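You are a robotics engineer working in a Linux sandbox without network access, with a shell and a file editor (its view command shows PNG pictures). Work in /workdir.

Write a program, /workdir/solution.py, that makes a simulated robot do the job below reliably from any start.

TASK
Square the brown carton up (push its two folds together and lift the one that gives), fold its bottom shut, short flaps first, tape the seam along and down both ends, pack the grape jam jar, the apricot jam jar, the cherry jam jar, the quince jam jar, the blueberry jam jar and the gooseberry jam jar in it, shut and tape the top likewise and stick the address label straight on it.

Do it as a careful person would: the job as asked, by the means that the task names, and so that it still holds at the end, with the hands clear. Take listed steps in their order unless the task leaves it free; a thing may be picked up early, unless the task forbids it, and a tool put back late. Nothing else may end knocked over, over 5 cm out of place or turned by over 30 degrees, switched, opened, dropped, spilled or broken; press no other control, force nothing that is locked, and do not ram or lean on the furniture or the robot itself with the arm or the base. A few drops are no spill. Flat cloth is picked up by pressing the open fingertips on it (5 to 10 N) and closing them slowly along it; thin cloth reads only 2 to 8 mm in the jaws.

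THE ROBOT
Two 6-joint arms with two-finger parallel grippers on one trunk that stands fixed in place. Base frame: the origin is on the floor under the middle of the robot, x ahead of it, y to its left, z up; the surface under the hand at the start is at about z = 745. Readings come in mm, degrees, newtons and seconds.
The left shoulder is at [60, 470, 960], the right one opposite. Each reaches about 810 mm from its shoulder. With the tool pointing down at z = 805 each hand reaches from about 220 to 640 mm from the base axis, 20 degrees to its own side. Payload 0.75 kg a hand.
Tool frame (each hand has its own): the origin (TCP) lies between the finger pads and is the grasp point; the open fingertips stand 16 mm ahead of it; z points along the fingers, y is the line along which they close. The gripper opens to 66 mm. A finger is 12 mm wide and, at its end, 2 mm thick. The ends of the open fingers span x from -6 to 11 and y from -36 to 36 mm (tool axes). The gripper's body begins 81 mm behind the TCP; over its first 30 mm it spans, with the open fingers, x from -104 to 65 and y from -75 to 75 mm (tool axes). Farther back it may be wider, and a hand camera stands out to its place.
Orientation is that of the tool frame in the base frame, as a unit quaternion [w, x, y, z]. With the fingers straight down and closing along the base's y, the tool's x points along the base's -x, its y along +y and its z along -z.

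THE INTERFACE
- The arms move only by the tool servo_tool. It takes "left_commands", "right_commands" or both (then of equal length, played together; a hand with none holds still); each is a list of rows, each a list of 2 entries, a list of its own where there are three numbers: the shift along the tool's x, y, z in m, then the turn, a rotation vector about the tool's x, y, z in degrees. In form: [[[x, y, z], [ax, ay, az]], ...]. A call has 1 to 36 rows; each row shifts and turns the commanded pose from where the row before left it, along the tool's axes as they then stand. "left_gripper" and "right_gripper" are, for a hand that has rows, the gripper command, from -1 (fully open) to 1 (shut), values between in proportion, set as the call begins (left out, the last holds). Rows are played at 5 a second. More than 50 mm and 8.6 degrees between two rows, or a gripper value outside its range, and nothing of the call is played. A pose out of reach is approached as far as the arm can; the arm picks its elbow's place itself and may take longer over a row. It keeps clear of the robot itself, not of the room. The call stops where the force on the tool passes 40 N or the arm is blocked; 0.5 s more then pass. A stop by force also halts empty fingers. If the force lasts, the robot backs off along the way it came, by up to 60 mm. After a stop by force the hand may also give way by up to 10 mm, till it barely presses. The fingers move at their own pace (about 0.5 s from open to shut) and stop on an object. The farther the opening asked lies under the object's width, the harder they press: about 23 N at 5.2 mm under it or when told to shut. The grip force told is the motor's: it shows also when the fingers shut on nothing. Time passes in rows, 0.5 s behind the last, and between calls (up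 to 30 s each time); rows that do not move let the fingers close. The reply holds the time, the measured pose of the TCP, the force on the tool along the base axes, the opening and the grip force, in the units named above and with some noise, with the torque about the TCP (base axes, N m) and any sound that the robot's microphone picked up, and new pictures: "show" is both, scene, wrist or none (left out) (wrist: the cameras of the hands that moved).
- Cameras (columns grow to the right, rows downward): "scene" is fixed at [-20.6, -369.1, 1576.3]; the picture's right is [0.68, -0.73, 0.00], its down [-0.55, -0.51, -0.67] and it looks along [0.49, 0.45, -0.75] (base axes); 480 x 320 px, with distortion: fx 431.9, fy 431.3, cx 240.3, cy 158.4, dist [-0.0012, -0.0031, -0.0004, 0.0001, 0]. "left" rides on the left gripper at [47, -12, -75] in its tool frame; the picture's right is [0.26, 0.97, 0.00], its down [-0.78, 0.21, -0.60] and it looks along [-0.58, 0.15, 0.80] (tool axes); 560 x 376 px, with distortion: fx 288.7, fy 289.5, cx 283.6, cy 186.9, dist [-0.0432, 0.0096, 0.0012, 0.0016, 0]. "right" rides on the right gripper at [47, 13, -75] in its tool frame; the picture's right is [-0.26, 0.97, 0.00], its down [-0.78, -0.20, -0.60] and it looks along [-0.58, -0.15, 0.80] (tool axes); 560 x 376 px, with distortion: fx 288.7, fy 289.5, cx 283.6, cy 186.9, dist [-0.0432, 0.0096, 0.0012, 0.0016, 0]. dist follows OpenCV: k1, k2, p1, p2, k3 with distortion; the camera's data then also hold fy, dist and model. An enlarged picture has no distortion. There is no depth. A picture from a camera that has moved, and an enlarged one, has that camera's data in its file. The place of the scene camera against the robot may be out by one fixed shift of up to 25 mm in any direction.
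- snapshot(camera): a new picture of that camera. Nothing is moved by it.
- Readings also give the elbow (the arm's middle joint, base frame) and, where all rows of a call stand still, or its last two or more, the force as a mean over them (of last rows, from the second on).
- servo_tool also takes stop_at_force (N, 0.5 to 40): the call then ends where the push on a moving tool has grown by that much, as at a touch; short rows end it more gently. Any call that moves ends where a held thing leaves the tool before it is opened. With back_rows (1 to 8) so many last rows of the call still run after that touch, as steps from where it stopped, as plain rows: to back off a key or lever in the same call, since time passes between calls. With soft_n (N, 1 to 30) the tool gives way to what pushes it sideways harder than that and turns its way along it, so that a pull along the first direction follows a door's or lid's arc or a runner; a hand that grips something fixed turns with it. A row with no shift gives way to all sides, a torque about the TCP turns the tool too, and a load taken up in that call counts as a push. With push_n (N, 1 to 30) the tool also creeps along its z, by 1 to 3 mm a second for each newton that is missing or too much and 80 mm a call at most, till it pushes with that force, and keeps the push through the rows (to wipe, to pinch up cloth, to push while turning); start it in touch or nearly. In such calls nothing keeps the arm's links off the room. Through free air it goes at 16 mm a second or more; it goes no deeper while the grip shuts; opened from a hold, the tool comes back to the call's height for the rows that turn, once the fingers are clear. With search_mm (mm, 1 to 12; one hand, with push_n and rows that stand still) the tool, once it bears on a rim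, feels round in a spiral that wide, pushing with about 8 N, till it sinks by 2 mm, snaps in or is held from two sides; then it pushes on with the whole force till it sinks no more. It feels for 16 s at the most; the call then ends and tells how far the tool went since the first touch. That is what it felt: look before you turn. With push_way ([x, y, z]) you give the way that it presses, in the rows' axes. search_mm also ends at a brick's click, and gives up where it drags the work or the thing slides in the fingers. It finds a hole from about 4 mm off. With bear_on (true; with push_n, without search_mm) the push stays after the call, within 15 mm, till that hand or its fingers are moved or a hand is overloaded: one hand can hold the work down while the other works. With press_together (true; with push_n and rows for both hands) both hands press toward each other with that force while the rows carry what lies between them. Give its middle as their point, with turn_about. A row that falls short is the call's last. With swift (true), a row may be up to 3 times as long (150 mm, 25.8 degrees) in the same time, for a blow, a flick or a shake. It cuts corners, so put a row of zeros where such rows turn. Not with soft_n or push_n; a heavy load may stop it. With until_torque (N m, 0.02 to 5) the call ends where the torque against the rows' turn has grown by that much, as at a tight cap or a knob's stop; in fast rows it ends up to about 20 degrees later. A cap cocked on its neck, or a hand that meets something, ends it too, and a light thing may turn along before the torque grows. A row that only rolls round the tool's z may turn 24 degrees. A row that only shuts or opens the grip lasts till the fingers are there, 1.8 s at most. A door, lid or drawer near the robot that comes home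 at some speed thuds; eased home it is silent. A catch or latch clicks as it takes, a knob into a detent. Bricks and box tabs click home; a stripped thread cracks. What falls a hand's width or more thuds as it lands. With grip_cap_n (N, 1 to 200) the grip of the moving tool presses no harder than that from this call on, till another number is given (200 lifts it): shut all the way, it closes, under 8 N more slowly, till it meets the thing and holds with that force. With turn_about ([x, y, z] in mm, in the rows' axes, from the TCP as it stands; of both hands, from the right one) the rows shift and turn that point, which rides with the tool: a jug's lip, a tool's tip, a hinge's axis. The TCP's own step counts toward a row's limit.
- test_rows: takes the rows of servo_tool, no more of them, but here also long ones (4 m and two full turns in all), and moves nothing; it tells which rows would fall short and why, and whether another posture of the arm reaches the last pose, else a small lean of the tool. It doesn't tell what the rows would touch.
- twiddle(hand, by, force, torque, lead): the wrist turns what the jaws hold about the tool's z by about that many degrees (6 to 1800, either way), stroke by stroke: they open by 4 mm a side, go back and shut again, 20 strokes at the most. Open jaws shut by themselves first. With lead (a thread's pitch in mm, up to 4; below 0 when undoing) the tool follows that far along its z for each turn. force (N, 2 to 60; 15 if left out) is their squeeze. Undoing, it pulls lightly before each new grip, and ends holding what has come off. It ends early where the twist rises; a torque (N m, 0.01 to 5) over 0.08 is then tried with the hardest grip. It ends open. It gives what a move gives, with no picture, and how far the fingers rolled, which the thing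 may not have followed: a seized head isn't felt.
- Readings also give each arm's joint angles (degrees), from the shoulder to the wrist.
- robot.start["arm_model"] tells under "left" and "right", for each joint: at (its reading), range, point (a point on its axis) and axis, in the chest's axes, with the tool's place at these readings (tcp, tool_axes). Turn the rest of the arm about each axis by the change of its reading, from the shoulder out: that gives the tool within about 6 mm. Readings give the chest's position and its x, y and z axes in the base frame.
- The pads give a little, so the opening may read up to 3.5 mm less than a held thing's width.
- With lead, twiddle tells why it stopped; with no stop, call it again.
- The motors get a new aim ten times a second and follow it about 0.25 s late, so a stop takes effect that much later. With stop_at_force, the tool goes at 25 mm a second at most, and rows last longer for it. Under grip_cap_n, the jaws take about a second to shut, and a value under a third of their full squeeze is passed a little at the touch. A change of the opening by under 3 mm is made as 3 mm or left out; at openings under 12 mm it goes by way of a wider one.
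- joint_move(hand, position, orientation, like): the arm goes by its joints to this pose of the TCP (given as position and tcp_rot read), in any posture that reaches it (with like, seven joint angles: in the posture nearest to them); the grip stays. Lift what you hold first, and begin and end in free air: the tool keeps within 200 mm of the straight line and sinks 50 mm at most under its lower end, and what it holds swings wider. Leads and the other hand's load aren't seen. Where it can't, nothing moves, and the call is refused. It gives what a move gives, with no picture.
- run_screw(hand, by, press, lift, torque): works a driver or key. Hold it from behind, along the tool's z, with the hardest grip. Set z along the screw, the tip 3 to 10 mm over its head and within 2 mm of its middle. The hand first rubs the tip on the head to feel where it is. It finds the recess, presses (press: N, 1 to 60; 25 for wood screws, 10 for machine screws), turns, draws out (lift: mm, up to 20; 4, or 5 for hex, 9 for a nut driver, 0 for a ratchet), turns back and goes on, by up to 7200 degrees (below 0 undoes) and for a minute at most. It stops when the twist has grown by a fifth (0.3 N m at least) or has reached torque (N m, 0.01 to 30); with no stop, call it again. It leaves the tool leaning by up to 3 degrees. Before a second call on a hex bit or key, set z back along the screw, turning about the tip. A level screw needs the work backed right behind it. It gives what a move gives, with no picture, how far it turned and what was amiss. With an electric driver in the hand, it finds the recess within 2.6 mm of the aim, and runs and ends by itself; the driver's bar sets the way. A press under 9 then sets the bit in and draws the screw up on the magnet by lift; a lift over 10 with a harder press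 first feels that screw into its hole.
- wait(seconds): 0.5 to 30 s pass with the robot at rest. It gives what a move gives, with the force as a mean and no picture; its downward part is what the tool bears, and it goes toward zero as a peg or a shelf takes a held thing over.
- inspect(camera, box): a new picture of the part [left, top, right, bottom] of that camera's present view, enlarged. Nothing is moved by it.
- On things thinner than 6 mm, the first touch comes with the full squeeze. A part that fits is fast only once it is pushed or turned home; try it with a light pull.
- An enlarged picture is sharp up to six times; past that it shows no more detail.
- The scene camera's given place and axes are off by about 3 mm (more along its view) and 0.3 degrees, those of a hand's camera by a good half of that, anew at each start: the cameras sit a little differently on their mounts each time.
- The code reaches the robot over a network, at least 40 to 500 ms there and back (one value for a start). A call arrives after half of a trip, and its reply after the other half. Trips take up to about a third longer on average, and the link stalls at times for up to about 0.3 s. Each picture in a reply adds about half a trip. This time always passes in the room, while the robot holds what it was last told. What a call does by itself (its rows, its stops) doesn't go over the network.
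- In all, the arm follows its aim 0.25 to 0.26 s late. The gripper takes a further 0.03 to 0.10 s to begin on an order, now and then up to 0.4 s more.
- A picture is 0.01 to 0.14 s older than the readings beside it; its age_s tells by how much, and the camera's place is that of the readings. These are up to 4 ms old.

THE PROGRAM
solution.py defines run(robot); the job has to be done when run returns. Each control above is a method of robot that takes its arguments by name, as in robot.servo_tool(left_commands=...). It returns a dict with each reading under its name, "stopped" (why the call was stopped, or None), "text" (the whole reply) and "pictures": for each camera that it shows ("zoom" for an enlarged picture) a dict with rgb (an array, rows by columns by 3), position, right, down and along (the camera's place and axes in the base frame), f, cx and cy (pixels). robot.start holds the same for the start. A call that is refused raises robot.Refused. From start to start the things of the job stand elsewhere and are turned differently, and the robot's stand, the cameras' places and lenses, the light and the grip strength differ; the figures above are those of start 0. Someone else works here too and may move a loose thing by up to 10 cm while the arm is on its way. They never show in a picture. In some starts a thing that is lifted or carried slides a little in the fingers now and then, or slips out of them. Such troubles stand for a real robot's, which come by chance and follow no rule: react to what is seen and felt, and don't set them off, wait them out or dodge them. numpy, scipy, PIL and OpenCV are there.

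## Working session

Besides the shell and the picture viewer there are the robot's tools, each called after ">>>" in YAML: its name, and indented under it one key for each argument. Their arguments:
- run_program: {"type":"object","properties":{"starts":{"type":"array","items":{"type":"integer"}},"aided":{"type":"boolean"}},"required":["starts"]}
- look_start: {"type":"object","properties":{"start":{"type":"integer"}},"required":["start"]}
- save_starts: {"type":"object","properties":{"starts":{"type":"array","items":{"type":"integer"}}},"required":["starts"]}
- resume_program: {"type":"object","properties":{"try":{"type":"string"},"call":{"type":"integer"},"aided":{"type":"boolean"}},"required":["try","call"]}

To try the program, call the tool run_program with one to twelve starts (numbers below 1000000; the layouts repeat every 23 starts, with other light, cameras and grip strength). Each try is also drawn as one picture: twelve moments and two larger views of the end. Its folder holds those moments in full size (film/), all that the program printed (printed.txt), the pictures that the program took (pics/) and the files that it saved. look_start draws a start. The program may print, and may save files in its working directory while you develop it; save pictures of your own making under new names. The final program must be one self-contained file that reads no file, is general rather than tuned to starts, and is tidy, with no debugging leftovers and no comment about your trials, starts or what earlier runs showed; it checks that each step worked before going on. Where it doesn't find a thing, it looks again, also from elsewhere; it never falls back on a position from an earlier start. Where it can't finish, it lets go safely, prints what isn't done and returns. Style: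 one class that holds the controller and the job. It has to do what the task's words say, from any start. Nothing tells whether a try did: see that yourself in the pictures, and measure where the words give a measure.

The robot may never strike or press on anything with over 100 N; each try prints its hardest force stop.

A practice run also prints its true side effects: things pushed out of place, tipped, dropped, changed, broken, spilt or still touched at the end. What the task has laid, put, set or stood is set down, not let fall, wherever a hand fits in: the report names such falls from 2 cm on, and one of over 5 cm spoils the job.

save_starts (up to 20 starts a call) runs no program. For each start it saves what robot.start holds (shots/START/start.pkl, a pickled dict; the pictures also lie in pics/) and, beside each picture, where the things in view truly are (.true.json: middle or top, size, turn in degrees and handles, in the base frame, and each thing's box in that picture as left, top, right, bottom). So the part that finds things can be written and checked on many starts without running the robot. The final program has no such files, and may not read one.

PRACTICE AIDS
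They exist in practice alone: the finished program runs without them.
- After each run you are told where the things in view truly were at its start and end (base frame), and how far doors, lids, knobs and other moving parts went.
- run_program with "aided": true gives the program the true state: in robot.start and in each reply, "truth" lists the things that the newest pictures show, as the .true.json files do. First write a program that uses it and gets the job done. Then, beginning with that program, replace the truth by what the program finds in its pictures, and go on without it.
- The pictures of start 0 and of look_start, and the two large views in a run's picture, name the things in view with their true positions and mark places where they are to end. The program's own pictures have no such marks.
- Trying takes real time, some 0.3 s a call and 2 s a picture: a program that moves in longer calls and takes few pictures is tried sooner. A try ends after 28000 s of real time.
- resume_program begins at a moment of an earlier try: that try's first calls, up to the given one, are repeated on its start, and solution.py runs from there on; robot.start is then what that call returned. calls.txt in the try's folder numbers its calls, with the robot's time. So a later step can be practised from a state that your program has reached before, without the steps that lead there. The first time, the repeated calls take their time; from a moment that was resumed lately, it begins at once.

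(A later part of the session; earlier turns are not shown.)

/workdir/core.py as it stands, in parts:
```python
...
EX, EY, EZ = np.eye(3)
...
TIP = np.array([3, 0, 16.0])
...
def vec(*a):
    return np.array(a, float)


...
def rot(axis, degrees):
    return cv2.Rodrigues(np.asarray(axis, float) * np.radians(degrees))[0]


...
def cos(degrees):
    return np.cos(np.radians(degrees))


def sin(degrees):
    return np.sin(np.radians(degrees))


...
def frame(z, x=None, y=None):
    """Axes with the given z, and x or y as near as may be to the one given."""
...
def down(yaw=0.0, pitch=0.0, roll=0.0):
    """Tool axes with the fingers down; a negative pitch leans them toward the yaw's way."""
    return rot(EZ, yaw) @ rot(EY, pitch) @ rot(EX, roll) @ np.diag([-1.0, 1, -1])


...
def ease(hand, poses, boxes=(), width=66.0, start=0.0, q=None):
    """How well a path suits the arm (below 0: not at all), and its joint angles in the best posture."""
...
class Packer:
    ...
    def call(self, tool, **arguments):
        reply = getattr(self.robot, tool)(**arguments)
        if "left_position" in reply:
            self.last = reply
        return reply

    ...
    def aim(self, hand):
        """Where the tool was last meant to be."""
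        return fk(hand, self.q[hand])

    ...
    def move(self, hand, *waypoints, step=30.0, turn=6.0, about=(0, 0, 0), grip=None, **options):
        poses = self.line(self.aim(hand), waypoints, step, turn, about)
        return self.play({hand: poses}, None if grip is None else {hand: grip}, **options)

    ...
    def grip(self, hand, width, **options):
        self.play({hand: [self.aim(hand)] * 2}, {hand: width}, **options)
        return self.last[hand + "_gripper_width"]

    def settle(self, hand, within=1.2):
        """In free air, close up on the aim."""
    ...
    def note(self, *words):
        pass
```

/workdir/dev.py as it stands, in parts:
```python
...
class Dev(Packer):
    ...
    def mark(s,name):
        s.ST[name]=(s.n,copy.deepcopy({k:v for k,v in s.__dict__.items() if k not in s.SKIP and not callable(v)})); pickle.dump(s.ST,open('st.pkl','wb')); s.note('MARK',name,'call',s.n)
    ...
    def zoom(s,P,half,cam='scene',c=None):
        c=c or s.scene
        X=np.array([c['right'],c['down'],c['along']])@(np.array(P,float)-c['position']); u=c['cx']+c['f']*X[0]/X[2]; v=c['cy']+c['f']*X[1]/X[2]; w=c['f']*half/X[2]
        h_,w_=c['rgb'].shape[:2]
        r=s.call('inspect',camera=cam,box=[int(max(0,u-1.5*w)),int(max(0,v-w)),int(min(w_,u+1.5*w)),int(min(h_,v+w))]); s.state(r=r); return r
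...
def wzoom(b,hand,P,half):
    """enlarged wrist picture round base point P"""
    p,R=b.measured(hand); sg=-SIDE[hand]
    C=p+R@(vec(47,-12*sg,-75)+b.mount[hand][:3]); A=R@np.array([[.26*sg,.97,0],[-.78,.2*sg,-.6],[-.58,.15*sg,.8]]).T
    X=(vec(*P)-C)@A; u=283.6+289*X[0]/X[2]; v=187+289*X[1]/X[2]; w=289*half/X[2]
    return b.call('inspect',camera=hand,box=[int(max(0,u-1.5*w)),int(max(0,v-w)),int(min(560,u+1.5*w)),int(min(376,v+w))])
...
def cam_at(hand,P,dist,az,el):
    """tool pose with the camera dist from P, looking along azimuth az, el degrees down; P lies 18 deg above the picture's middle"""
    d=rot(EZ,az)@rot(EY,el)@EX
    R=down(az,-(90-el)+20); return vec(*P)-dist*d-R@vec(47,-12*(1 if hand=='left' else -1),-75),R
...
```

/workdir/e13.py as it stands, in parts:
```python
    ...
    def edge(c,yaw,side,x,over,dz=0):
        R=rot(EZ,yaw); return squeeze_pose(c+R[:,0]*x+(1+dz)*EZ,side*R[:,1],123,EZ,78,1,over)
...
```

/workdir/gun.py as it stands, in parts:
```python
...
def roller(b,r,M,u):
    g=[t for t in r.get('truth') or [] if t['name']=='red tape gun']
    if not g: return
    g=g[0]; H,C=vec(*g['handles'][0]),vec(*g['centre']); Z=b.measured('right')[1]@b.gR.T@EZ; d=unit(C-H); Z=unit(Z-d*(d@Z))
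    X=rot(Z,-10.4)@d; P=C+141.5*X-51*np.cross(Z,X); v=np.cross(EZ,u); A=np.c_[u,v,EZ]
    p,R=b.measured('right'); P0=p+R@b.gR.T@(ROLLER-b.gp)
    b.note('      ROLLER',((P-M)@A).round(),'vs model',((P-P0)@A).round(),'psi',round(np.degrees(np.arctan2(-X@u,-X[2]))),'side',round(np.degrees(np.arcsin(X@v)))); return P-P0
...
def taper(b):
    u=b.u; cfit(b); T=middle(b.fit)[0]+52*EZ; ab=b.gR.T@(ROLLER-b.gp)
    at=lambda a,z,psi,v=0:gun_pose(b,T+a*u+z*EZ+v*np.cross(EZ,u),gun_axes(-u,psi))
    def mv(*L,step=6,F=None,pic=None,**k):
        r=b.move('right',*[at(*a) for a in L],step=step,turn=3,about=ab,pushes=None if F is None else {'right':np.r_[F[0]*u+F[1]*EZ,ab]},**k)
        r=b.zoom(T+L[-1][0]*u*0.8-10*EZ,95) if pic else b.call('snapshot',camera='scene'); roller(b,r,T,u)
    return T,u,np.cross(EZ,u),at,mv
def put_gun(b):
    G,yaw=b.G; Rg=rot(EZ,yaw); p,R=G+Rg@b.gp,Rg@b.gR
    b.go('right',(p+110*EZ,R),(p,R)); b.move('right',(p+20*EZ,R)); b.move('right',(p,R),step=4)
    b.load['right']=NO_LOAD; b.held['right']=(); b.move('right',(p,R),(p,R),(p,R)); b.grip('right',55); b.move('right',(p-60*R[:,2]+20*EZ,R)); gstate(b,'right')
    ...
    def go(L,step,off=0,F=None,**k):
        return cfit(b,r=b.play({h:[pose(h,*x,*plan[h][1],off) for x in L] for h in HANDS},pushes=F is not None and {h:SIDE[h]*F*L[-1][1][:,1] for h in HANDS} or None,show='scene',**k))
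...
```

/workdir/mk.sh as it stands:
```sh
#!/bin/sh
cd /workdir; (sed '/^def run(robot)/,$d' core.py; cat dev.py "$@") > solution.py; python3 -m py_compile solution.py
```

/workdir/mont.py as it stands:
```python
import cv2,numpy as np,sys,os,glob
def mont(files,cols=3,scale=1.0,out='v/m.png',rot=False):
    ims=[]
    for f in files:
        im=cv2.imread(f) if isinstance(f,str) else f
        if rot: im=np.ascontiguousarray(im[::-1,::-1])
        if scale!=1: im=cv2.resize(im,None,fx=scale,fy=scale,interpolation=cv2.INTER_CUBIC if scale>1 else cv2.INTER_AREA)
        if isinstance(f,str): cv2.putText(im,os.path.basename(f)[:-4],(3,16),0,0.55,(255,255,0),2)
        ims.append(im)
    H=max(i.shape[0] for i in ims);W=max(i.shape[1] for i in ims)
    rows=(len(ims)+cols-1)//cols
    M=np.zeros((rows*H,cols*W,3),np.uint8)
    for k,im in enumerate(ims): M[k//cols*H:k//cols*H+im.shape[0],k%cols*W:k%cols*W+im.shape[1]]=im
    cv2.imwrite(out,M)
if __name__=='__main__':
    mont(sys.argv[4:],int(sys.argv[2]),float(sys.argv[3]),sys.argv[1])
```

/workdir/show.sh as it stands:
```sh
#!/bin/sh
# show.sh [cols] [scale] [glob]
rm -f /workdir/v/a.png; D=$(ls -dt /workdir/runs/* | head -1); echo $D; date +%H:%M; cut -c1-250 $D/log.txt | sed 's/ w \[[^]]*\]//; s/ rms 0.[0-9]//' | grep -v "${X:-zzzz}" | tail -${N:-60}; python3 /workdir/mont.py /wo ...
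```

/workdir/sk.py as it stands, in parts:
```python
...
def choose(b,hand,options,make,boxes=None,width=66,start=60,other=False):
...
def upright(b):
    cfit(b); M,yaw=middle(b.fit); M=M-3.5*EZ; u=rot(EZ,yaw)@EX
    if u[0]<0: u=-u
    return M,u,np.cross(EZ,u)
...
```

View /workdir/v/a.png

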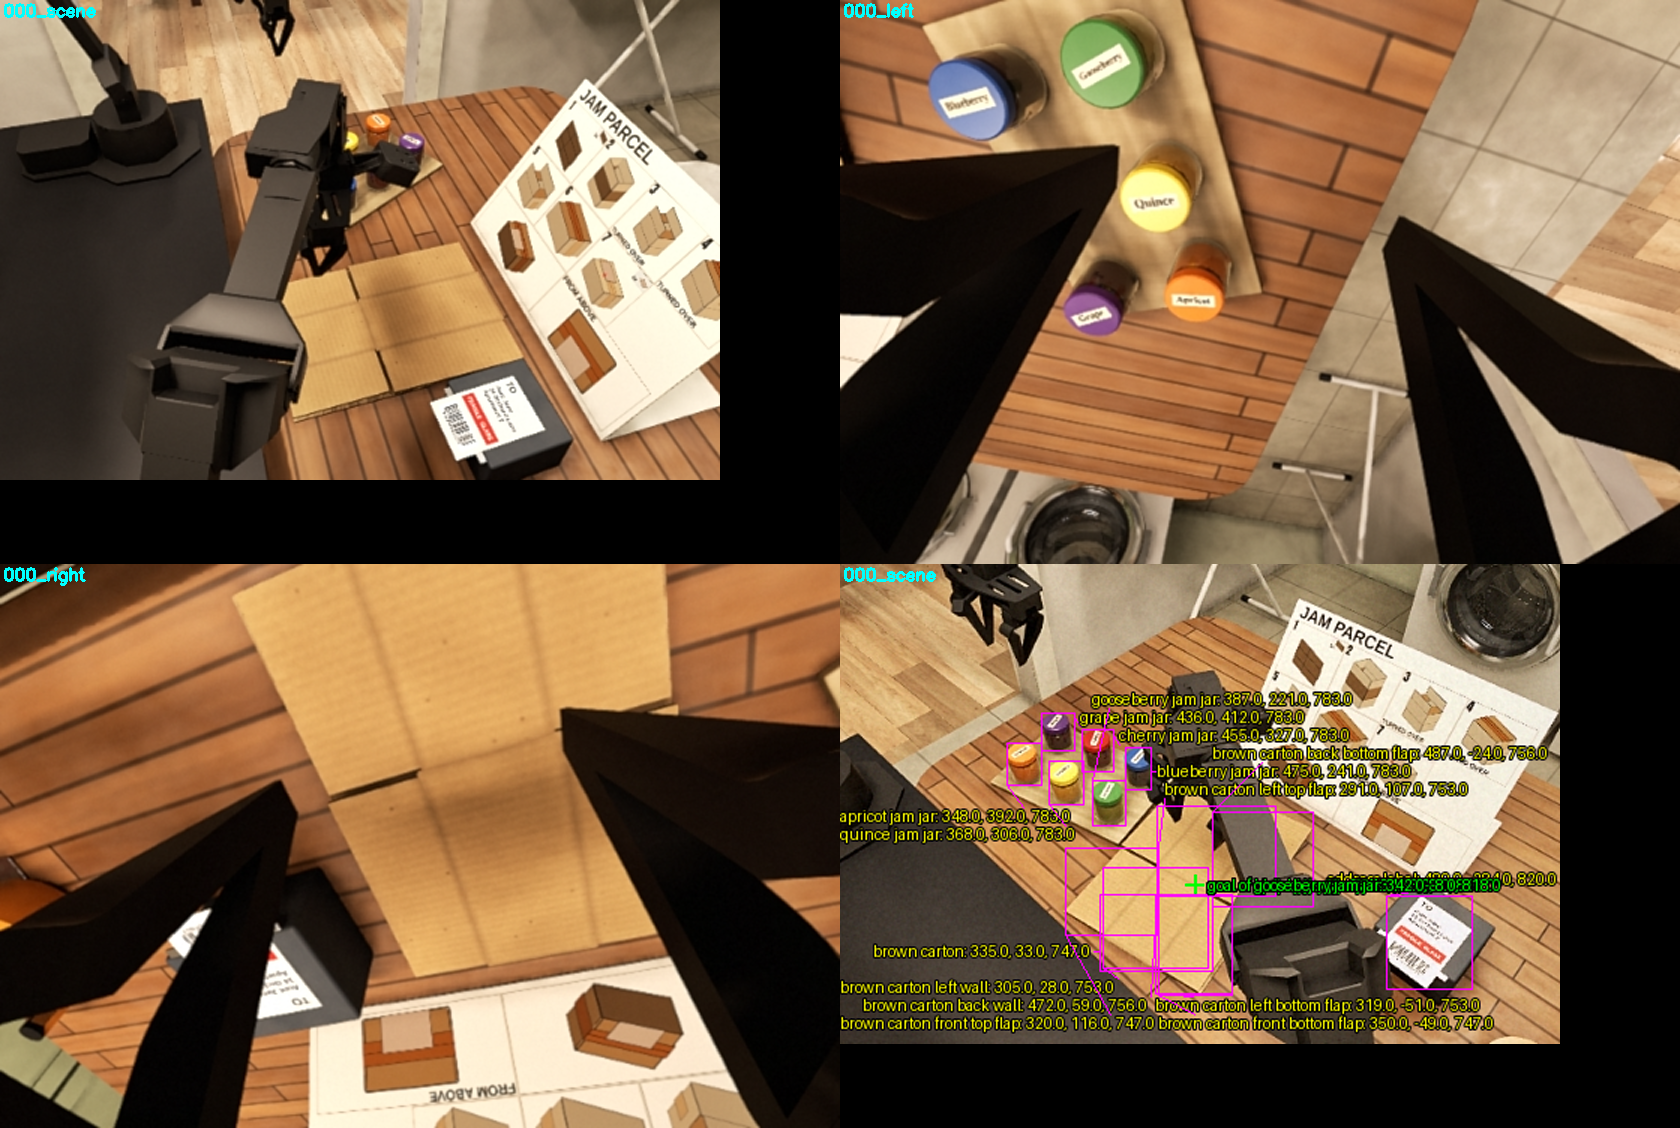

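View /workdir/v/b.png

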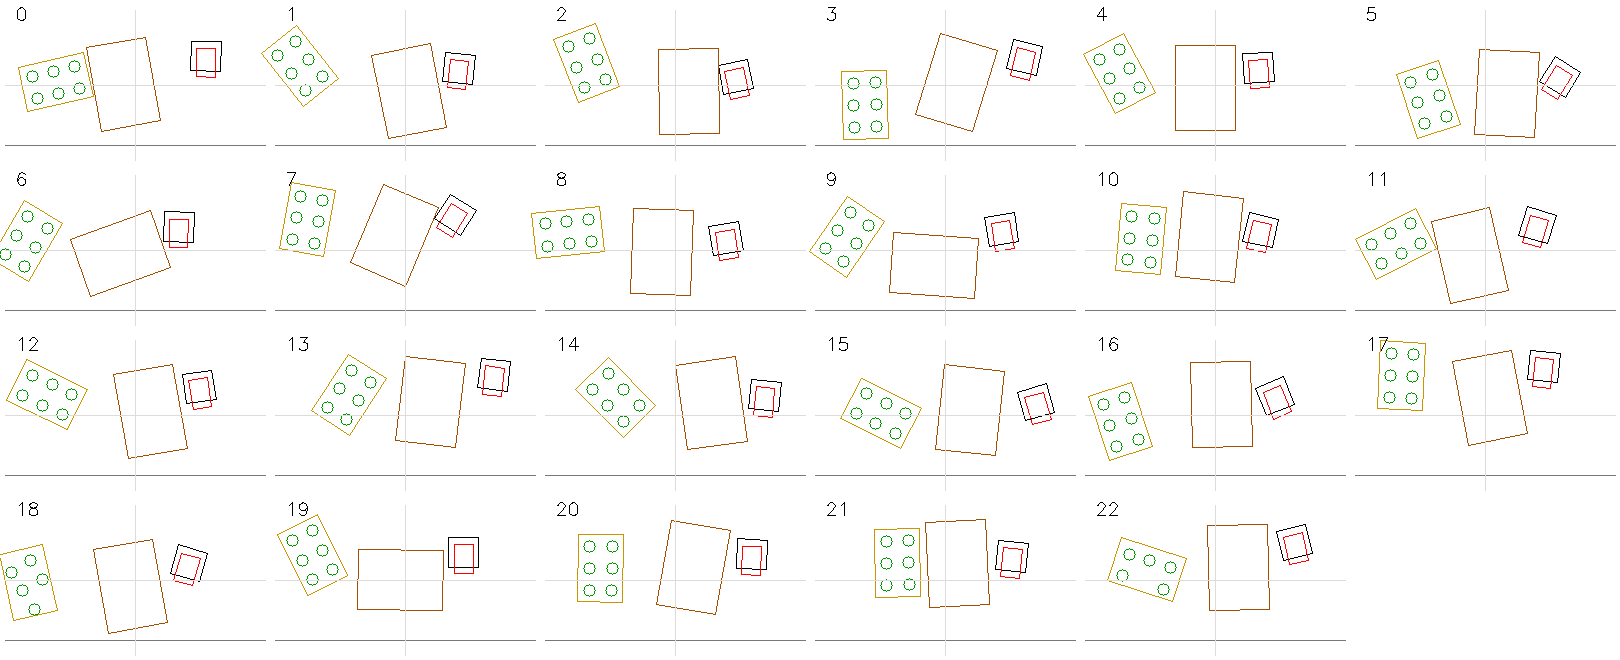

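```bash
cd /workdir && cat > e45.py <<'E'
RESUME=('089_start4','t1')
def job(b):
    T,u,v,at,mv=taper(b); T-=2*EZ; T0=T.copy(); e=roller(b,b.call('snapshot',camera='right'),T,u); b.note(e); e is None or T.__isub__(e)
    p0,R0=b.aim('left'); R=max((frame(-v*sin(45)-EZ*cos(45),y=cam*u) for cam in (1,-1)),key=lambda R:ease('left',[(T0+52*v,R)])[0])
    side=lambda z:(T0+52*v-15*u+(z+3)*EZ-R@TIP,R)
    b.move('left',(p0+15*EZ,R0),(p0+60*EZ-30*u+60*v,R0),pushes={'left':0*EZ},step=12); b.go('left',side(50),side(0)); b.move('left',side(0),step=8); b.move('left',side(-1),side(-1),pushes={'left':-25*EZ})
    mv((-40,12,-25),(-95,12,-40),step=10); b.mark('t2')
    mv((-108,12,-45),step=4,F=(-2,-8),pic=1); mv((-122,8,-50),(-126,-4,-55),step=4,F=(0,0))
    mv((-122,-14,-58),(-116,-14,-58),step=2,F=(6,0),pic=1); mv((-116,-35,-58),step=5); mv((-114,-42,-55),step=3,F=(8,0),pic=1)
    mv((-114,-42,-48),(-114,-42,-36)); mv((-130,-42,-36),F=(0,0),pic=1); mv((-150,-30,-36),(-150,30,-36))
    b.move('left',(b.aim('left')[0]+60*EZ,None),pushes={'left':0*EZ}); put_gun(b); b.zoom(T,150); b.mark('t3')
    L=b.T['address label']; b.note(L); C=vec(*L['centre'])
    b.go('right',cam_at('right',C,170,30,50)); b.grip('right',66); wzoom(b,'right',C,80)
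    b.go('right',cam_at('right',C-40*EX,230,70,25)); wzoom(b,'right',C-30*EX,70); b.zoom(vec(640,-80,830),70); b.mark('l')
E
./mk.sh sk.py gun.py e45.py && python3 dry.py
```

```text
dry ok
      ROLLER [59. -7. 12.] vs model [ 6.  3. 11.] psi -21 side 0 ; [ 6.6  0.  10.9] ;       ROLLER [64. -4. 23.] vs model [159.  -4.  11.] psi -21 side 0 ;       ROLLER [64. -4. 23.] vs model [172.  -4.  11.] psi -21 side 0 ;       ROLLER [64. -4. 23.] vs model [190.  -4.  27.] psi -21 side 0 ;       ROLLER [64. -4. 23.] vs model [180.  -4.  37.] psi -21 side 0 ;       ROLLER [64. -4. 23.] vs model [180.  -4.  58.] psi -21 side 0 ;       ROLLER [64. -4. 23.] vs model [178.  -4.  65.] psi -21 side 0 ;       ROLLER [64. -4. 23.] vs model [178.  -4.  65.] psi -21 side 0 ;       ROLLER [64. -4. 23.] vs model [194.  -4.  65.] psi -21 side 0 ;       ROLLER [64. -4. 23.] vs model [214.  -4.  -7.] psi -21 side 0 ; {'name': 'address label', 'centre': [443.0, -176.0, 820.0], 'size': [76.0, 114.0, 0.0], 'yaw': -87.0, 'tilt': 0, 'foot_top_z': [819.0, 821.0]} ; 
```

>>> resume_program:
  try: "089_start4"
  call: 439
  aided: true

```text
start 4: the program ran to its end; ended at 1069 s after 41 calls; force stops 0; side effects: none; picture: runs/090_start4/film.png
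truly, at the start (base frame, mm): grape jam jar middle [544.0, 383.0, 783.0], turned 126.0 degrees; brown carton inside top [317.0, -5.0, 818.0], turned 0.0 degrees; apricot jam jar middle [503.0, 463.0, 783.0], turned 104.0 degrees; cherry jam jar middle [467.0, 342.0, 783.0], turned 138.0 degrees; quince jam jar middle [425.0, 422.0, 783.0], turned 113.0 degrees; blueberry jam jar middle [389.0, 301.0, 783.0], turned 118.0 degrees; gooseberry jam jar middle [347.0, 381.0, 783.0], turned 130.0 degrees; address label middle [443.0, -176.0, 820.0], turned -87.0 degrees; brown carton left wall middle [286.0, 37.0, 753.0], turned to 2.0 degrees (shut 90.0, open 0.0); brown carton left bottom flap middle [287.0, -43.0, 753.0], turned to 0.0 degrees (shut 90.0, open 0.0); brown carton left top flap middle [286.0, 116.0, 753.0], turned to 0.0 degrees (shut 90.0, open 0.0); brown carton front bottom flap middle [317.0, -47.0, 747.0], turned to 0.0 degrees (shut 90.0, open 0.0); brown carton front top flap middle [316.0, 121.0, 747.0], turned to 0.0 degrees (shut 90.0, open 0.0); brown carton back wall middle [456.0, 38.0, 756.0], turned to 178.0 degrees (shut 90.0, open 0.0); brown carton back bottom flap middle [457.0, -46.0, 756.0], turned to 0.0 degrees (shut 90.0, open 0.0); brown carton back top flap middle [456.0, 121.0, 756.0], turned to 0.0 degrees (shut 90.0, open 0.0)
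truly, at the end (base frame, mm): brown carton middle [366.0, 108.0, 795.0], turned -29.0 degrees; cherry jam jar middle [487.0, 351.0, 783.0], turned 148.0 degrees; address label middle [443.0, -176.0, 820.0], turned -87.0 degrees; brown carton front top flap middle [349.0, 77.0, 843.0], turned to 90.3 degrees (shut 90.0, open 0.0); brown carton left top flap middle [270.0, 77.0, 839.0], turned to 89.9 degrees (shut 90.0, open 0.0); brown carton back top flap middle [309.0, 17.0, 843.0], turned to 90.2 degrees (shut 90.0, open 0.0); brown carton right top flap middle [388.0, 17.0, 839.0], turned to 90.0 degrees (shut 90.0, open 0.0); brown carton left wall middle [240.0, 96.0, 795.0], turned to 92.5 degrees (shut 90.0, open 0.0); red tape gun middle [386.0, -418.0, 774.0], turned -6.0 degrees; brown carton back wall middle [292.0, -15.0, 795.0], turned to 87.5 degrees (shut 90.0, open 0.0); brown carton right wall middle [419.0, -2.0, 795.0], turned to 92.5 degrees (shut 90.0, open 0.0); label feeder middle [469.0, -175.0, 782.0], turned -87.0 degrees; brown carton back bottom flap middle [309.0, 17.0, 747.0], turned to 90.0 degrees (shut 90.0, open 0.0); jam jar board middle [446.0, 382.0, 750.0], turned 118.0 degrees; jam parcel leaflet middle [691.0, -8.0, 878.0], turned -90.0 degrees
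truly, parts that move: brown carton left wall turns from 90 (shut) to 0 (open) degrees: 2 at the start, 2 to 92.5 on the way, 92.5 at the end; brown carton left bottom flap turns from 90 (shut) to 0 (open) degrees: 0 at the start, 0 to 0 on the way, 0 at the end; brown carton left top flap turns from 90 (shut) to 0 (open) degrees: 0 at the start, 0 to 90 on the way, 89.9 at the end; brown carton front bottom flap turns from 90 (shut) to 0 (open) degrees: 0 at the start, 0 to 0 on the way, 0 at the end; brown carton front top flap turns from 90 (shut) to 0 (open) degrees: 0 at the start, 0 to 90.3 on the way, 90.3 at the end; brown carton back wall turns from 90 (shut) to 0 (open) degrees: 178 at the start, 87.5 to 178 on the way, 87.5 at the end; brown carton back bottom flap turns from 90 (shut) to 0 (open) degrees: 0 at the start, 0 to 90 on the way, 90 at the end; brown carton back top flap turns from 90 (shut) to 0 (open) degrees: 0 at the start, 0 to 90.3 on the way, 90.2 at the end
```

```bash
cd /workdir && X=STATE N=50 ./show.sh 3 1
```

```text
/workdir/runs/090_start4
16:05
   FIT A [277.6 155.1 794.7] u [-28.6   0. ] th 92.5 kb=90 kt=90 ft=90 lt=90 rt=90 
      ROLLER [60. -4. 12.] vs model [1. 6. 9.] psi -21 side 1
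[4.  4.7 8.6]
442 play t989 |l [311 127 920] e[0.9 0.1 -0.1] r0 F[0 0 -2] w66
443 swing t991 |l [258 156 1096] e[1.9 0.1 -4.9] r1 F[0 0 -5] w66
444 swing t995 |l [369 157 1100] e[-3.2 -0.5 2.5] r1 F[-9 4 -4] w66
445 swing t997 |l [349 108 918] e[3.8 -0.2 7.2] r1 F[1 -1 3] w66
446 play t1000 |l [347 110 861] e[1.5 1.7 0.1] r0 F[-1 1 0] w66
447 play t1002 |l [347 110 858] e[1.3 2.2 -1.8] r0 F[-6 4 15] w66
448 play t1008 |r [162 139 1018] e[4.4 -1.7 1.3] r0 F[2 -8 2] w22 [heard: rip, rip, rip, rip]
      ROLLER [-88.   3.  21.] vs model [2. 3. 7.] psi -42 side 1
MARK t2 call 449
450 play t1012 |r [121 155 997] e[-12.6 0.4 -10.3] r2 F[0 -4 -5] w22
      ROLLER [-126.   -7.    1.] vs model [-3.  0.  3.] psi -44 side 0
452 play t1017 |r [96 175 972] e[0.6 0.1 2.5] r0 F[0 2 -4] w22
      ROLLER [-131.    3.    0.] vs model [-5.  2.  3.] psi -55 side 1
454 play t1022 |r [107 174 951] e[8.6 0.6 -0.3] r1 F[-1 -6 -6] w22
      ROLLER [-115.    3.  -15.] vs model [-6.  0. -0.] psi -57 side -1
456 play t1025 |r [107 174 930] e[8.7 0.2 -0.5] r1 F[-2 1 -5] w22
      ROLLER [-116.    0.  -36.] vs model [-7. -1. -1.] psi -57 side -1
458 play t1028 |r [117 169 933] e[10.9 -0.6 1.7] r1 F[-2 -6 -4] w22 [heard: rip, snap, rip]
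      ROLLER [-114.   -4.  -43.] vs model [-11.  -7.  -4.] psi -53 side -3
460 play t1032 |r [164 143 970] e[12.3 -1.4 0.6] r1 F[-5 11 -4] w23 [heard: snap]
      ROLLER [-120.   -3.  -42.] vs model [-19.  -6.  -2.] psi -32 side -3
462 play t1035 |r [135 152 968] e[-2.3 0.1 -0.6] r0 F[-1 -2 -4] w22
      ROLLER [-139.    2.  -42.] vs model [-7.  4.  1.] psi -35 side 1
464 play t1040 |r [120 161 1041] e[0.1 -0.6 0.5] r0 F[2 -10 -7] w22
      ROLLER [-156.    6.   33.] vs model [-6.  7.  2.] psi -35 side 2
466 play t1042 |l [347 108 923] e[1.9 0.1 2.5] r0 F[3 -2 -2] w66
467 swing t1047 |r [320 -430 878] e[2.2 2.3 0.2] r0 F[6 3 -3] w22
468 play t1049 |r [317 -431 788] e[-0.2 0.5 0.6] r0 F[-2 1 -1] w22
469 play t1052 |r [325 -431 773] e[7 1.2 5.3] r2 F[-3 -2 8] w22
470 play t1054 |r [325 -430 773] e[7.2 1.5 5.3] r2 F[-5 -2 12] w22
471 play t1056 |r [321 -432 768] e[3.7 0 0.8] r1 F[2 -1 4] w54
472 play t1058 |r [282 -429 835] e[-0.4 -1.1 -1 ] r0 F[1 -1 -1] w54
   GUN handle err [ 50.7   2.7 -67.4] centre [144.3  21.  -67.3] -6.0 0 [] []
MARK t3 call 474
{'name': 'address label', 'centre': [443.0, -176.0, 820.0], 'size': [76.0, 114.0, 0.0], 'yaw': -87.0, 'tilt': 0, 'foot_top_z': [819.0, 821.0]}
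475 swing t1062 |r [415 -209 898] e[0 -2.5 2.5] r0 F[-5 -4 0] w54
476 play t1064 |r [415 -209 899] e[0.6 -2.7 3.1] r0 F[-4 -4 2] w66
478 swing t1068 |r [374 -293 896] e[1.6 1.4 -1.3] r0 F[8 3 -3] w66
MARK l call 480
```

View /workdir/v/a.png

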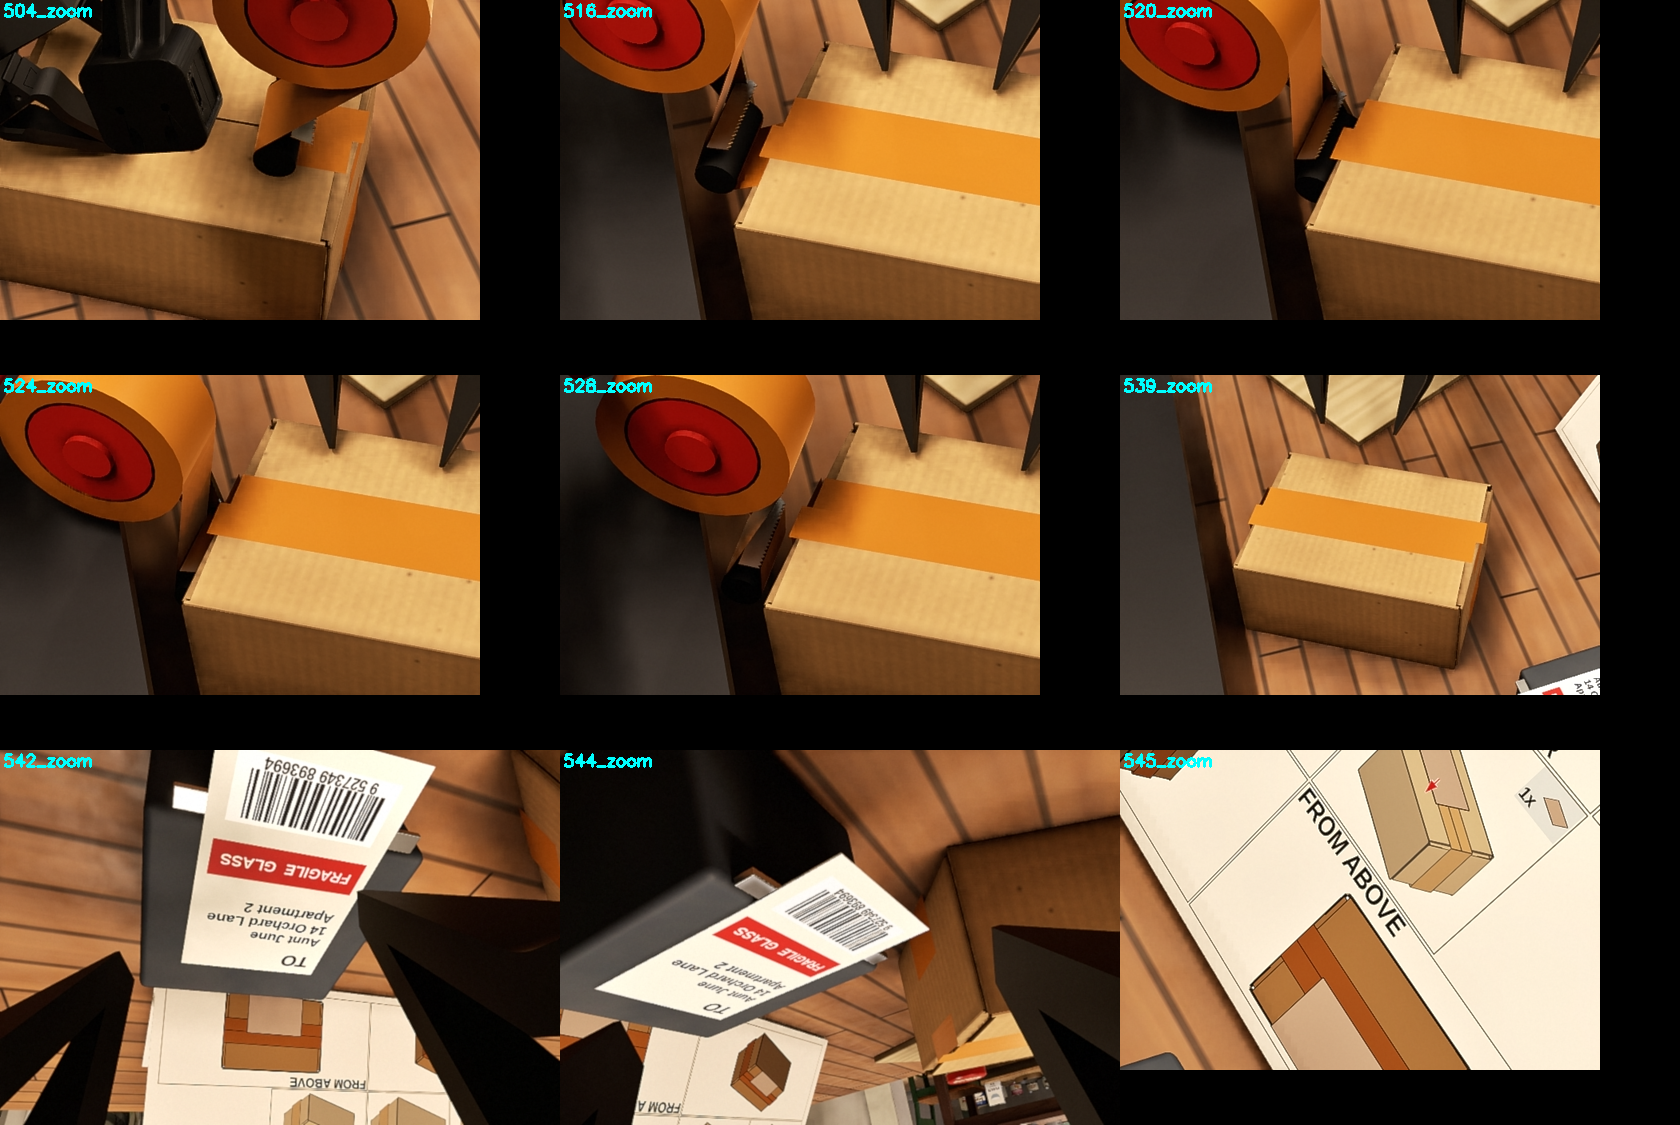

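```bash
cd /workdir && cat > e46.py <<'E'
RESUME=('090_start4','l')
def job(b):
    M,u,v=upright(b)
    b.go('right',cam_at('right',vec(660,-130,830),200,20,30)); b.call('snapshot',camera='right'); wzoom(b,'right',vec(640,-130,820),90); wzoom(b,'right',vec(660,-30,860),110)
    b.go('right',(vec(300,-350,1000),down(0)))
    b.go('left',cam_at('left',M-103*u+20*EZ,170,-30,65)); wzoom(b,'left',M-103*u+20*EZ,70)
    C=vec(443,-176,820)
    b.go('right',cam_at('right',C-50*EX-10*EZ,200,85,12)); wzoom(b,'right',C-35*EX-10*EZ,60)
E
./mk.sh sk.py gun.py e46.py && python3 dry.py
```

```text
dry ok
```

>>> resume_program:
  try: "090_start4"
  call: 480
  aided: true

```text
start 4: the program ran to its end; ended at 1086 s after 11 calls; force stops 0; side effects: none; picture: runs/091_start4/film.png
truly, at the start (base frame, mm): grape jam jar middle [544.0, 383.0, 783.0], turned 126.0 degrees; brown carton inside top [317.0, -5.0, 818.0], turned 0.0 degrees; apricot jam jar middle [503.0, 463.0, 783.0], turned 104.0 degrees; cherry jam jar middle [467.0, 342.0, 783.0], turned 138.0 degrees; quince jam jar middle [425.0, 422.0, 783.0], turned 113.0 degrees; blueberry jam jar middle [389.0, 301.0, 783.0], turned 118.0 degrees; gooseberry jam jar middle [347.0, 381.0, 783.0], turned 130.0 degrees; address label middle [443.0, -176.0, 820.0], turned -87.0 degrees; brown carton left wall middle [286.0, 37.0, 753.0], turned to 2.0 degrees (shut 90.0, open 0.0); brown carton left bottom flap middle [287.0, -43.0, 753.0], turned to 0.0 degrees (shut 90.0, open 0.0); brown carton left top flap middle [286.0, 116.0, 753.0], turned to 0.0 degrees (shut 90.0, open 0.0); brown carton front bottom flap middle [317.0, -47.0, 747.0], turned to 0.0 degrees (shut 90.0, open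 0.0); brown carton front top flap middle [316.0, 121.0, 747.0], turned to 0.0 degrees (shut 90.0, open 0.0); brown carton back wall middle [456.0, 38.0, 756.0], turned to 178.0 degrees (shut 90.0, open 0.0); brown carton back bottom flap middle [457.0, -46.0, 756.0], turned to 0.0 degrees (shut 90.0, open 0.0); brown carton back top flap middle [456.0, 121.0, 756.0], turned to 0.0 degrees (shut 90.0, open 0.0)
truly, at the end (base frame, mm): brown carton middle [366.0, 108.0, 795.0], turned -29.0 degrees; cherry jam jar middle [487.0, 351.0, 783.0], turned 148.0 degrees; address label middle [443.0, -176.0, 820.0], turned -87.0 degrees; brown carton left top flap middle [270.0, 77.0, 839.0], turned to 89.9 degrees (shut 90.0, open 0.0); brown carton left wall middle [240.0, 96.0, 795.0], turned to 92.5 degrees (shut 90.0, open 0.0); brown carton back top flap middle [309.0, 17.0, 843.0], turned to 90.2 degrees (shut 90.0, open 0.0); brown carton front top flap middle [349.0, 77.0, 843.0], turned to 90.3 degrees (shut 90.0, open 0.0); label feeder middle [469.0, -175.0, 782.0], turned -87.0 degrees; red tape gun middle [375.0, -418.0, 774.0], turned -6.0 degrees; brown carton back wall middle [292.0, -15.0, 795.0], turned to 87.5 degrees (shut 90.0, open 0.0); brown carton right top flap middle [388.0, 17.0, 839.0], turned to 89.9 degrees (shut 90.0, open 0.0); brown carton back bottom flap middle [309.0, 17.0, 747.0], turned to 90.0 degrees (shut 90.0, open 0.0); brown carton right wall middle [419.0, -2.0, 795.0], turned to 92.5 degrees (shut 90.0, open 0.0); jam jar board middle [446.0, 382.0, 750.0], turned 118.0 degrees; jam parcel leaflet middle [691.0, -8.0, 878.0], turned -90.0 degrees
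truly, parts that move: brown carton left wall turns from 90 (shut) to 0 (open) degrees: 2 at the start, 2 to 92.5 on the way, 92.5 at the end; brown carton left bottom flap turns from 90 (shut) to 0 (open) degrees: 0 at the start, 0 to 0 on the way, 0 at the end; brown carton left top flap turns from 90 (shut) to 0 (open) degrees: 0 at the start, 0 to 90 on the way, 89.9 at the end; brown carton front bottom flap turns from 90 (shut) to 0 (open) degrees: 0 at the start, 0 to 0 on the way, 0 at the end; brown carton front top flap turns from 90 (shut) to 0 (open) degrees: 0 at the start, 0 to 90.3 on the way, 90.3 at the end; brown carton back wall turns from 90 (shut) to 0 (open) degrees: 178 at the start, 87.5 to 178 on the way, 87.5 at the end; brown carton back bottom flap turns from 90 (shut) to 0 (open) degrees: 0 at the start, 0 to 90 on the way, 90 at the end; brown carton back top flap turns from 90 (shut) to 0 (open) degrees: 0 at the start, 0 to 90.3 on the way, 90.2 at the end
```

```bash
cd /workdir && X=STATE N=50 K=4 ./show.sh 2 1.4
```

```text
/workdir/runs/091_start4
16:09
   FIT A [277.6 154.6 794.7] u [-28.6   0. ] th 92.5 kt=90 ft=90 lt=90 rt=90 
482 swing t1073 |r [580 -175 908] e[-0.1 -3.3 4.9] r0 F[-9 -6 1] w66
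486 swing t1076 |r [303 -348 1000] e[3.1 2.3 0.4] r1 F[7 5 2] w66
487 swing t1080 |l [231 114 964] e[2 -1.9 -1 ] r0 F[5 -8 0] w66
488 swing t1081 |l [231 113 902] e[2.5 -2.6 7.1] r1 F[1 -1 4] w66
490 swing t1085 |r [398 -281 855] e[2.3 2.3 3.8] r1 F[-1 0 3] w66
```

View /workdir/v/a.png

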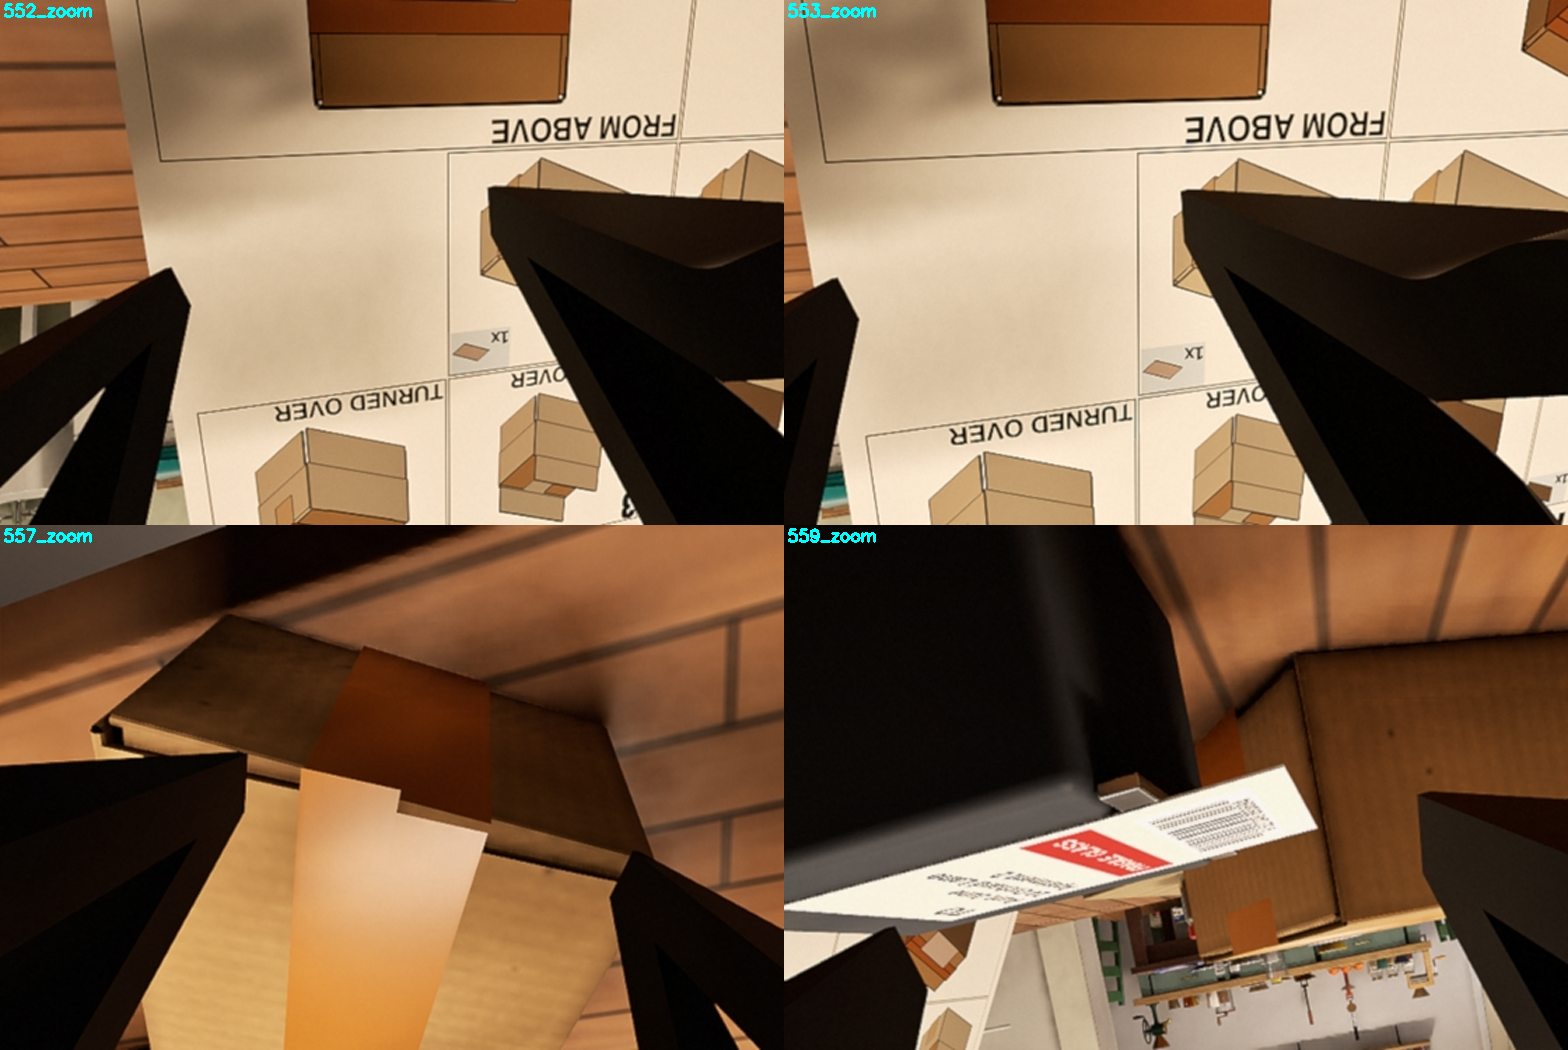

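```bash
cd /workdir
cat > e47.py <<'E'
RESUME=('090_start4','l')
def job(b):
    C=vec(443,-176,820-3.5); a=rot(EZ,3)@EX; s=np.cross(EZ,a); E=C-57*a
    def f(d,z,pitch,az,cam): 
        R=frame(rot(EZ,az)@a*cos(pitch)-EZ*sin(pitch),x=cam*s) ; return E+d*a+z*EZ-R@TIP,R
    o=choose(b,'right',[(25,az,c) for az in (0,15,30) for c in (1,-1)],lambda *o:[f(-40,15,*o),f(12,0,*o),f(12,90,*o)],width=30)
    b.go('left',cam_at('left',C+20*EZ-30*a,260,-80,35))
    b.go('right',f(-40,15,*o),f(12,0,*o)); b.move('right',f(-15,3,*o),grip=26,step=10); b.settle('right'); b.move('right',f(13,0,*o),step=6); wzoom(b,'left',C-40*a,60); b.mark('a')
    def look(P): wzoom(b,'left',P,75); b.note(b.T.get('address label'),b.T.get('label feeder'))
    b.note(b.grip('right',0)); look(C-20*a)
    for d,z in ((13,15),(16,35),(22,60),(25,95)): b.move('right',f(d,z,*o),step=5); look(C+z/2*EZ)
    b.call('snapshot',camera='right'); b.zoom(C+60*EZ,90); b.mark('b')
E
./mk.sh sk.py gun.py e47.py && python3 dry.py | tail -c 300
```

```text
820.0]} ; {'name': 'address label', 'centre': [443.0, -176.0, 820.0], 'size': [76.0, 114.0, 0.0], 'yaw': -87.0, 'tilt': 0, 'foot_top_z': [819.0, 821.0]} {'name': 'label feeder', 'centre': [469.0, -175.0, 782.0], 'size': [120.0, 118.0, 75.0], 'yaw': -87.0, 'tilt': 0, 'foot_top_z': [745.0, 820.0]} ; 
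```

>>> resume_program:
  try: "090_start4"
  call: 480
  aided: true

```text
start 4: the program ran to its end; ended at 1099 s after 18 calls; force stops 0; side effects: jam label is still touched; picture: runs/092_start4/film.png
truly, at the start (base frame, mm): grape jam jar middle [544.0, 383.0, 783.0], turned 126.0 degrees; brown carton inside top [317.0, -5.0, 818.0], turned 0.0 degrees; apricot jam jar middle [503.0, 463.0, 783.0], turned 104.0 degrees; cherry jam jar middle [467.0, 342.0, 783.0], turned 138.0 degrees; quince jam jar middle [425.0, 422.0, 783.0], turned 113.0 degrees; blueberry jam jar middle [389.0, 301.0, 783.0], turned 118.0 degrees; gooseberry jam jar middle [347.0, 381.0, 783.0], turned 130.0 degrees; address label middle [443.0, -176.0, 820.0], turned -87.0 degrees; brown carton left wall middle [286.0, 37.0, 753.0], turned to 2.0 degrees (shut 90.0, open 0.0); brown carton left bottom flap middle [287.0, -43.0, 753.0], turned to 0.0 degrees (shut 90.0, open 0.0); brown carton left top flap middle [286.0, 116.0, 753.0], turned to 0.0 degrees (shut 90.0, open 0.0); brown carton front bottom flap middle [317.0, -47.0, 747.0], turned to 0.0 degrees (shut 90.0, open 0.0); brown carton front top flap middle [316.0, 121.0, 747.0], turned to 0.0 degrees (shut 90.0, open 0.0); brown carton back wall middle [456.0, 38.0, 756.0], turned to 178.0 degrees (shut 90.0, open 0.0); brown carton back bottom flap middle [457.0, -46.0, 756.0], turned to 0.0 degrees (shut 90.0, open 0.0); brown carton back top flap middle [456.0, 121.0, 756.0], turned to 0.0 degrees (shut 90.0, open 0.0)
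truly, at the end (base frame, mm): brown carton middle [366.0, 108.0, 795.0], turned -29.0 degrees; cherry jam jar middle [487.0, 351.0, 783.0], turned 148.0 degrees; address label middle [443.0, -179.0, 882.0], turned -89.0 degrees; brown carton right top flap middle [388.0, 17.0, 839.0], turned to 89.9 degrees (shut 90.0, open 0.0); label feeder middle [469.0, -175.0, 782.0], turned -87.0 degrees; brown carton back top flap middle [309.0, 17.0, 843.0], turned to 90.2 degrees (shut 90.0, open 0.0); brown carton right wall middle [419.0, -2.0, 795.0], turned to 92.5 degrees (shut 90.0, open 0.0); brown carton front top flap middle [349.0, 77.0, 843.0], turned to 90.3 degrees (shut 90.0, open 0.0); brown carton back wall middle [292.0, -15.0, 795.0], turned to 87.5 degrees (shut 90.0, open 0.0); brown carton left top flap middle [270.0, 77.0, 839.0], turned to 89.9 degrees (shut 90.0, open 0.0); brown carton left wall middle [240.0, 96.0, 795.0], turned to 92.5 degrees (shut 90.0, open 0.0); red tape gun middle [375.0, -418.0, 774.0], turned -6.0 degrees; jam parcel leaflet middle [691.0, -8.0, 878.0], turned -90.0 degrees
truly, parts that move: brown carton left wall turns from 90 (shut) to 0 (open) degrees: 2 at the start, 2 to 92.5 on the way, 92.5 at the end; brown carton left bottom flap turns from 90 (shut) to 0 (open) degrees: 0 at the start, 0 to 0 on the way, 0 at the end; brown carton left top flap turns from 90 (shut) to 0 (open) degrees: 0 at the start, 0 to 89.9 on the way, 89.9 at the end; brown carton front bottom flap turns from 90 (shut) to 0 (open) degrees: 0 at the start, 0 to 0 on the way, 0 at the end; brown carton front top flap turns from 90 (shut) to 0 (open) degrees: 0 at the start, 0 to 90.3 on the way, 90.3 at the end; brown carton back wall turns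 from 90 (shut) to 0 (open) degrees: 178 at the start, 87.5 to 178 on the way, 87.5 at the end; brown carton back bottom flap turns from 90 (shut) to 0 (open) degrees: 0 at the start, 0 to 90 on the way, 90 at the end; brown carton back top flap turns from 90 (shut) to 0 (open) degrees: 0 at the start, 0 to 90.2 on the way, 90.2 at the end
```

```bash
cd /workdir && X=STATE N=50 K=7 ./show.sh 3 1
```

```text
/workdir/runs/092_start4
16:12
choose right 12.0 (25, 30, 1)
481 swing t1071 |l [401 -44 957] e[-1.1 2.1 5.6] r0 F[-7 11 -2] w66
482 swing t1075 |r [338 -191 912] e[2.5 1 4.8] r1 F[3 1 5] w66
483 swing t1076 |r [337 -191 841] e[1.5 1 3.6] r1 F[0 0 4] w66
484 play t1078 |r [361 -190 826] e[0.3 0 0.1] r0 F[0 0 -1] w26
485 play t1081 |r [387 -189 821] e[-1.3 0.1 -1.2] r0 F[-1 -2 -1] w26
MARK a call 486
487 play t1084 |r [391 -186 835] e[2.7 3.1 12.8] r2 F[-7 -4 10] w0
0.0
{'name': 'address label', 'centre': [445.0, -177.0, 828.0], 'size': [76.0, 114.0, 0.0], 'yaw': -90.0, 'tilt': 0, 'foot_top_z': [820.0, 837.0]} {'name': 'label feeder', 'centre': [469.0, -175.0, 782.0], 'size': [120.0, 118.0, 75.0], 'yaw': -87.0, 'til
489 play t1086 |r [389 -189 839] e[1.2 -0.1 1 ] r0 F[-1 -2 1] w0
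{'name': 'address label', 'centre': [443.0, -180.0, 830.0], 'size': [76.0, 114.0, 0.0], 'yaw': -89.0, 'tilt': 2, 'foot_top_z': [820.0, 840.0]} {'name': 'label feeder', 'centre': [469.0, -175.0, 782.0], 'size': [120.0, 118.0, 75.0], 'yaw': -87.0, 'til
491 play t1089 |r [392 -188 859] e[0.8 0.5 1.6] r0 F[1 0 1] w0
{'name': 'address label', 'centre': [444.0, -179.0, 840.0], 'size': [76.0, 114.0, 0.0], 'yaw': -89.0, 'tilt': 21, 'foot_top_z': [820.0, 860.0]} {'name': 'label feeder', 'centre': [469.0, -175.0, 782.0], 'size': [120.0, 118.0, 75.0], 'yaw': -87.0, 'ti
493 play t1093 |r [396 -188 880] e[-1.2 0.1 -2.3] r1 F[0 1 -5] w0
{'name': 'address label', 'centre': [443.0, -178.0, 851.0], 'size': [76.0, 114.0, 0.0], 'yaw': -88.0, 'tilt': 34, 'foot_top_z': [820.0, 882.0]} {'name': 'label feeder', 'centre': [469.0, -175.0, 782.0], 'size': [120.0, 118.0, 75.0], 'yaw': -87.0, 'ti
495 play t1096 |r [401 -188 917] e[0.5 0.4 -0.3] r0 F[4 2 -1] w0
{'name': 'address label', 'centre': [444.0, -179.0, 882.0], 'size': [76.0, 114.0, 0.0], 'yaw': -89.0, 'tilt': 42, 'foot_top_z': [846.0, 919.0]} {'name': 'label feeder', 'centre': [469.0, -175.0, 782.0], 'size': [120.0, 118.0, 75.0], 'yaw': -87.0, 'ti
MARK b call 498
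```

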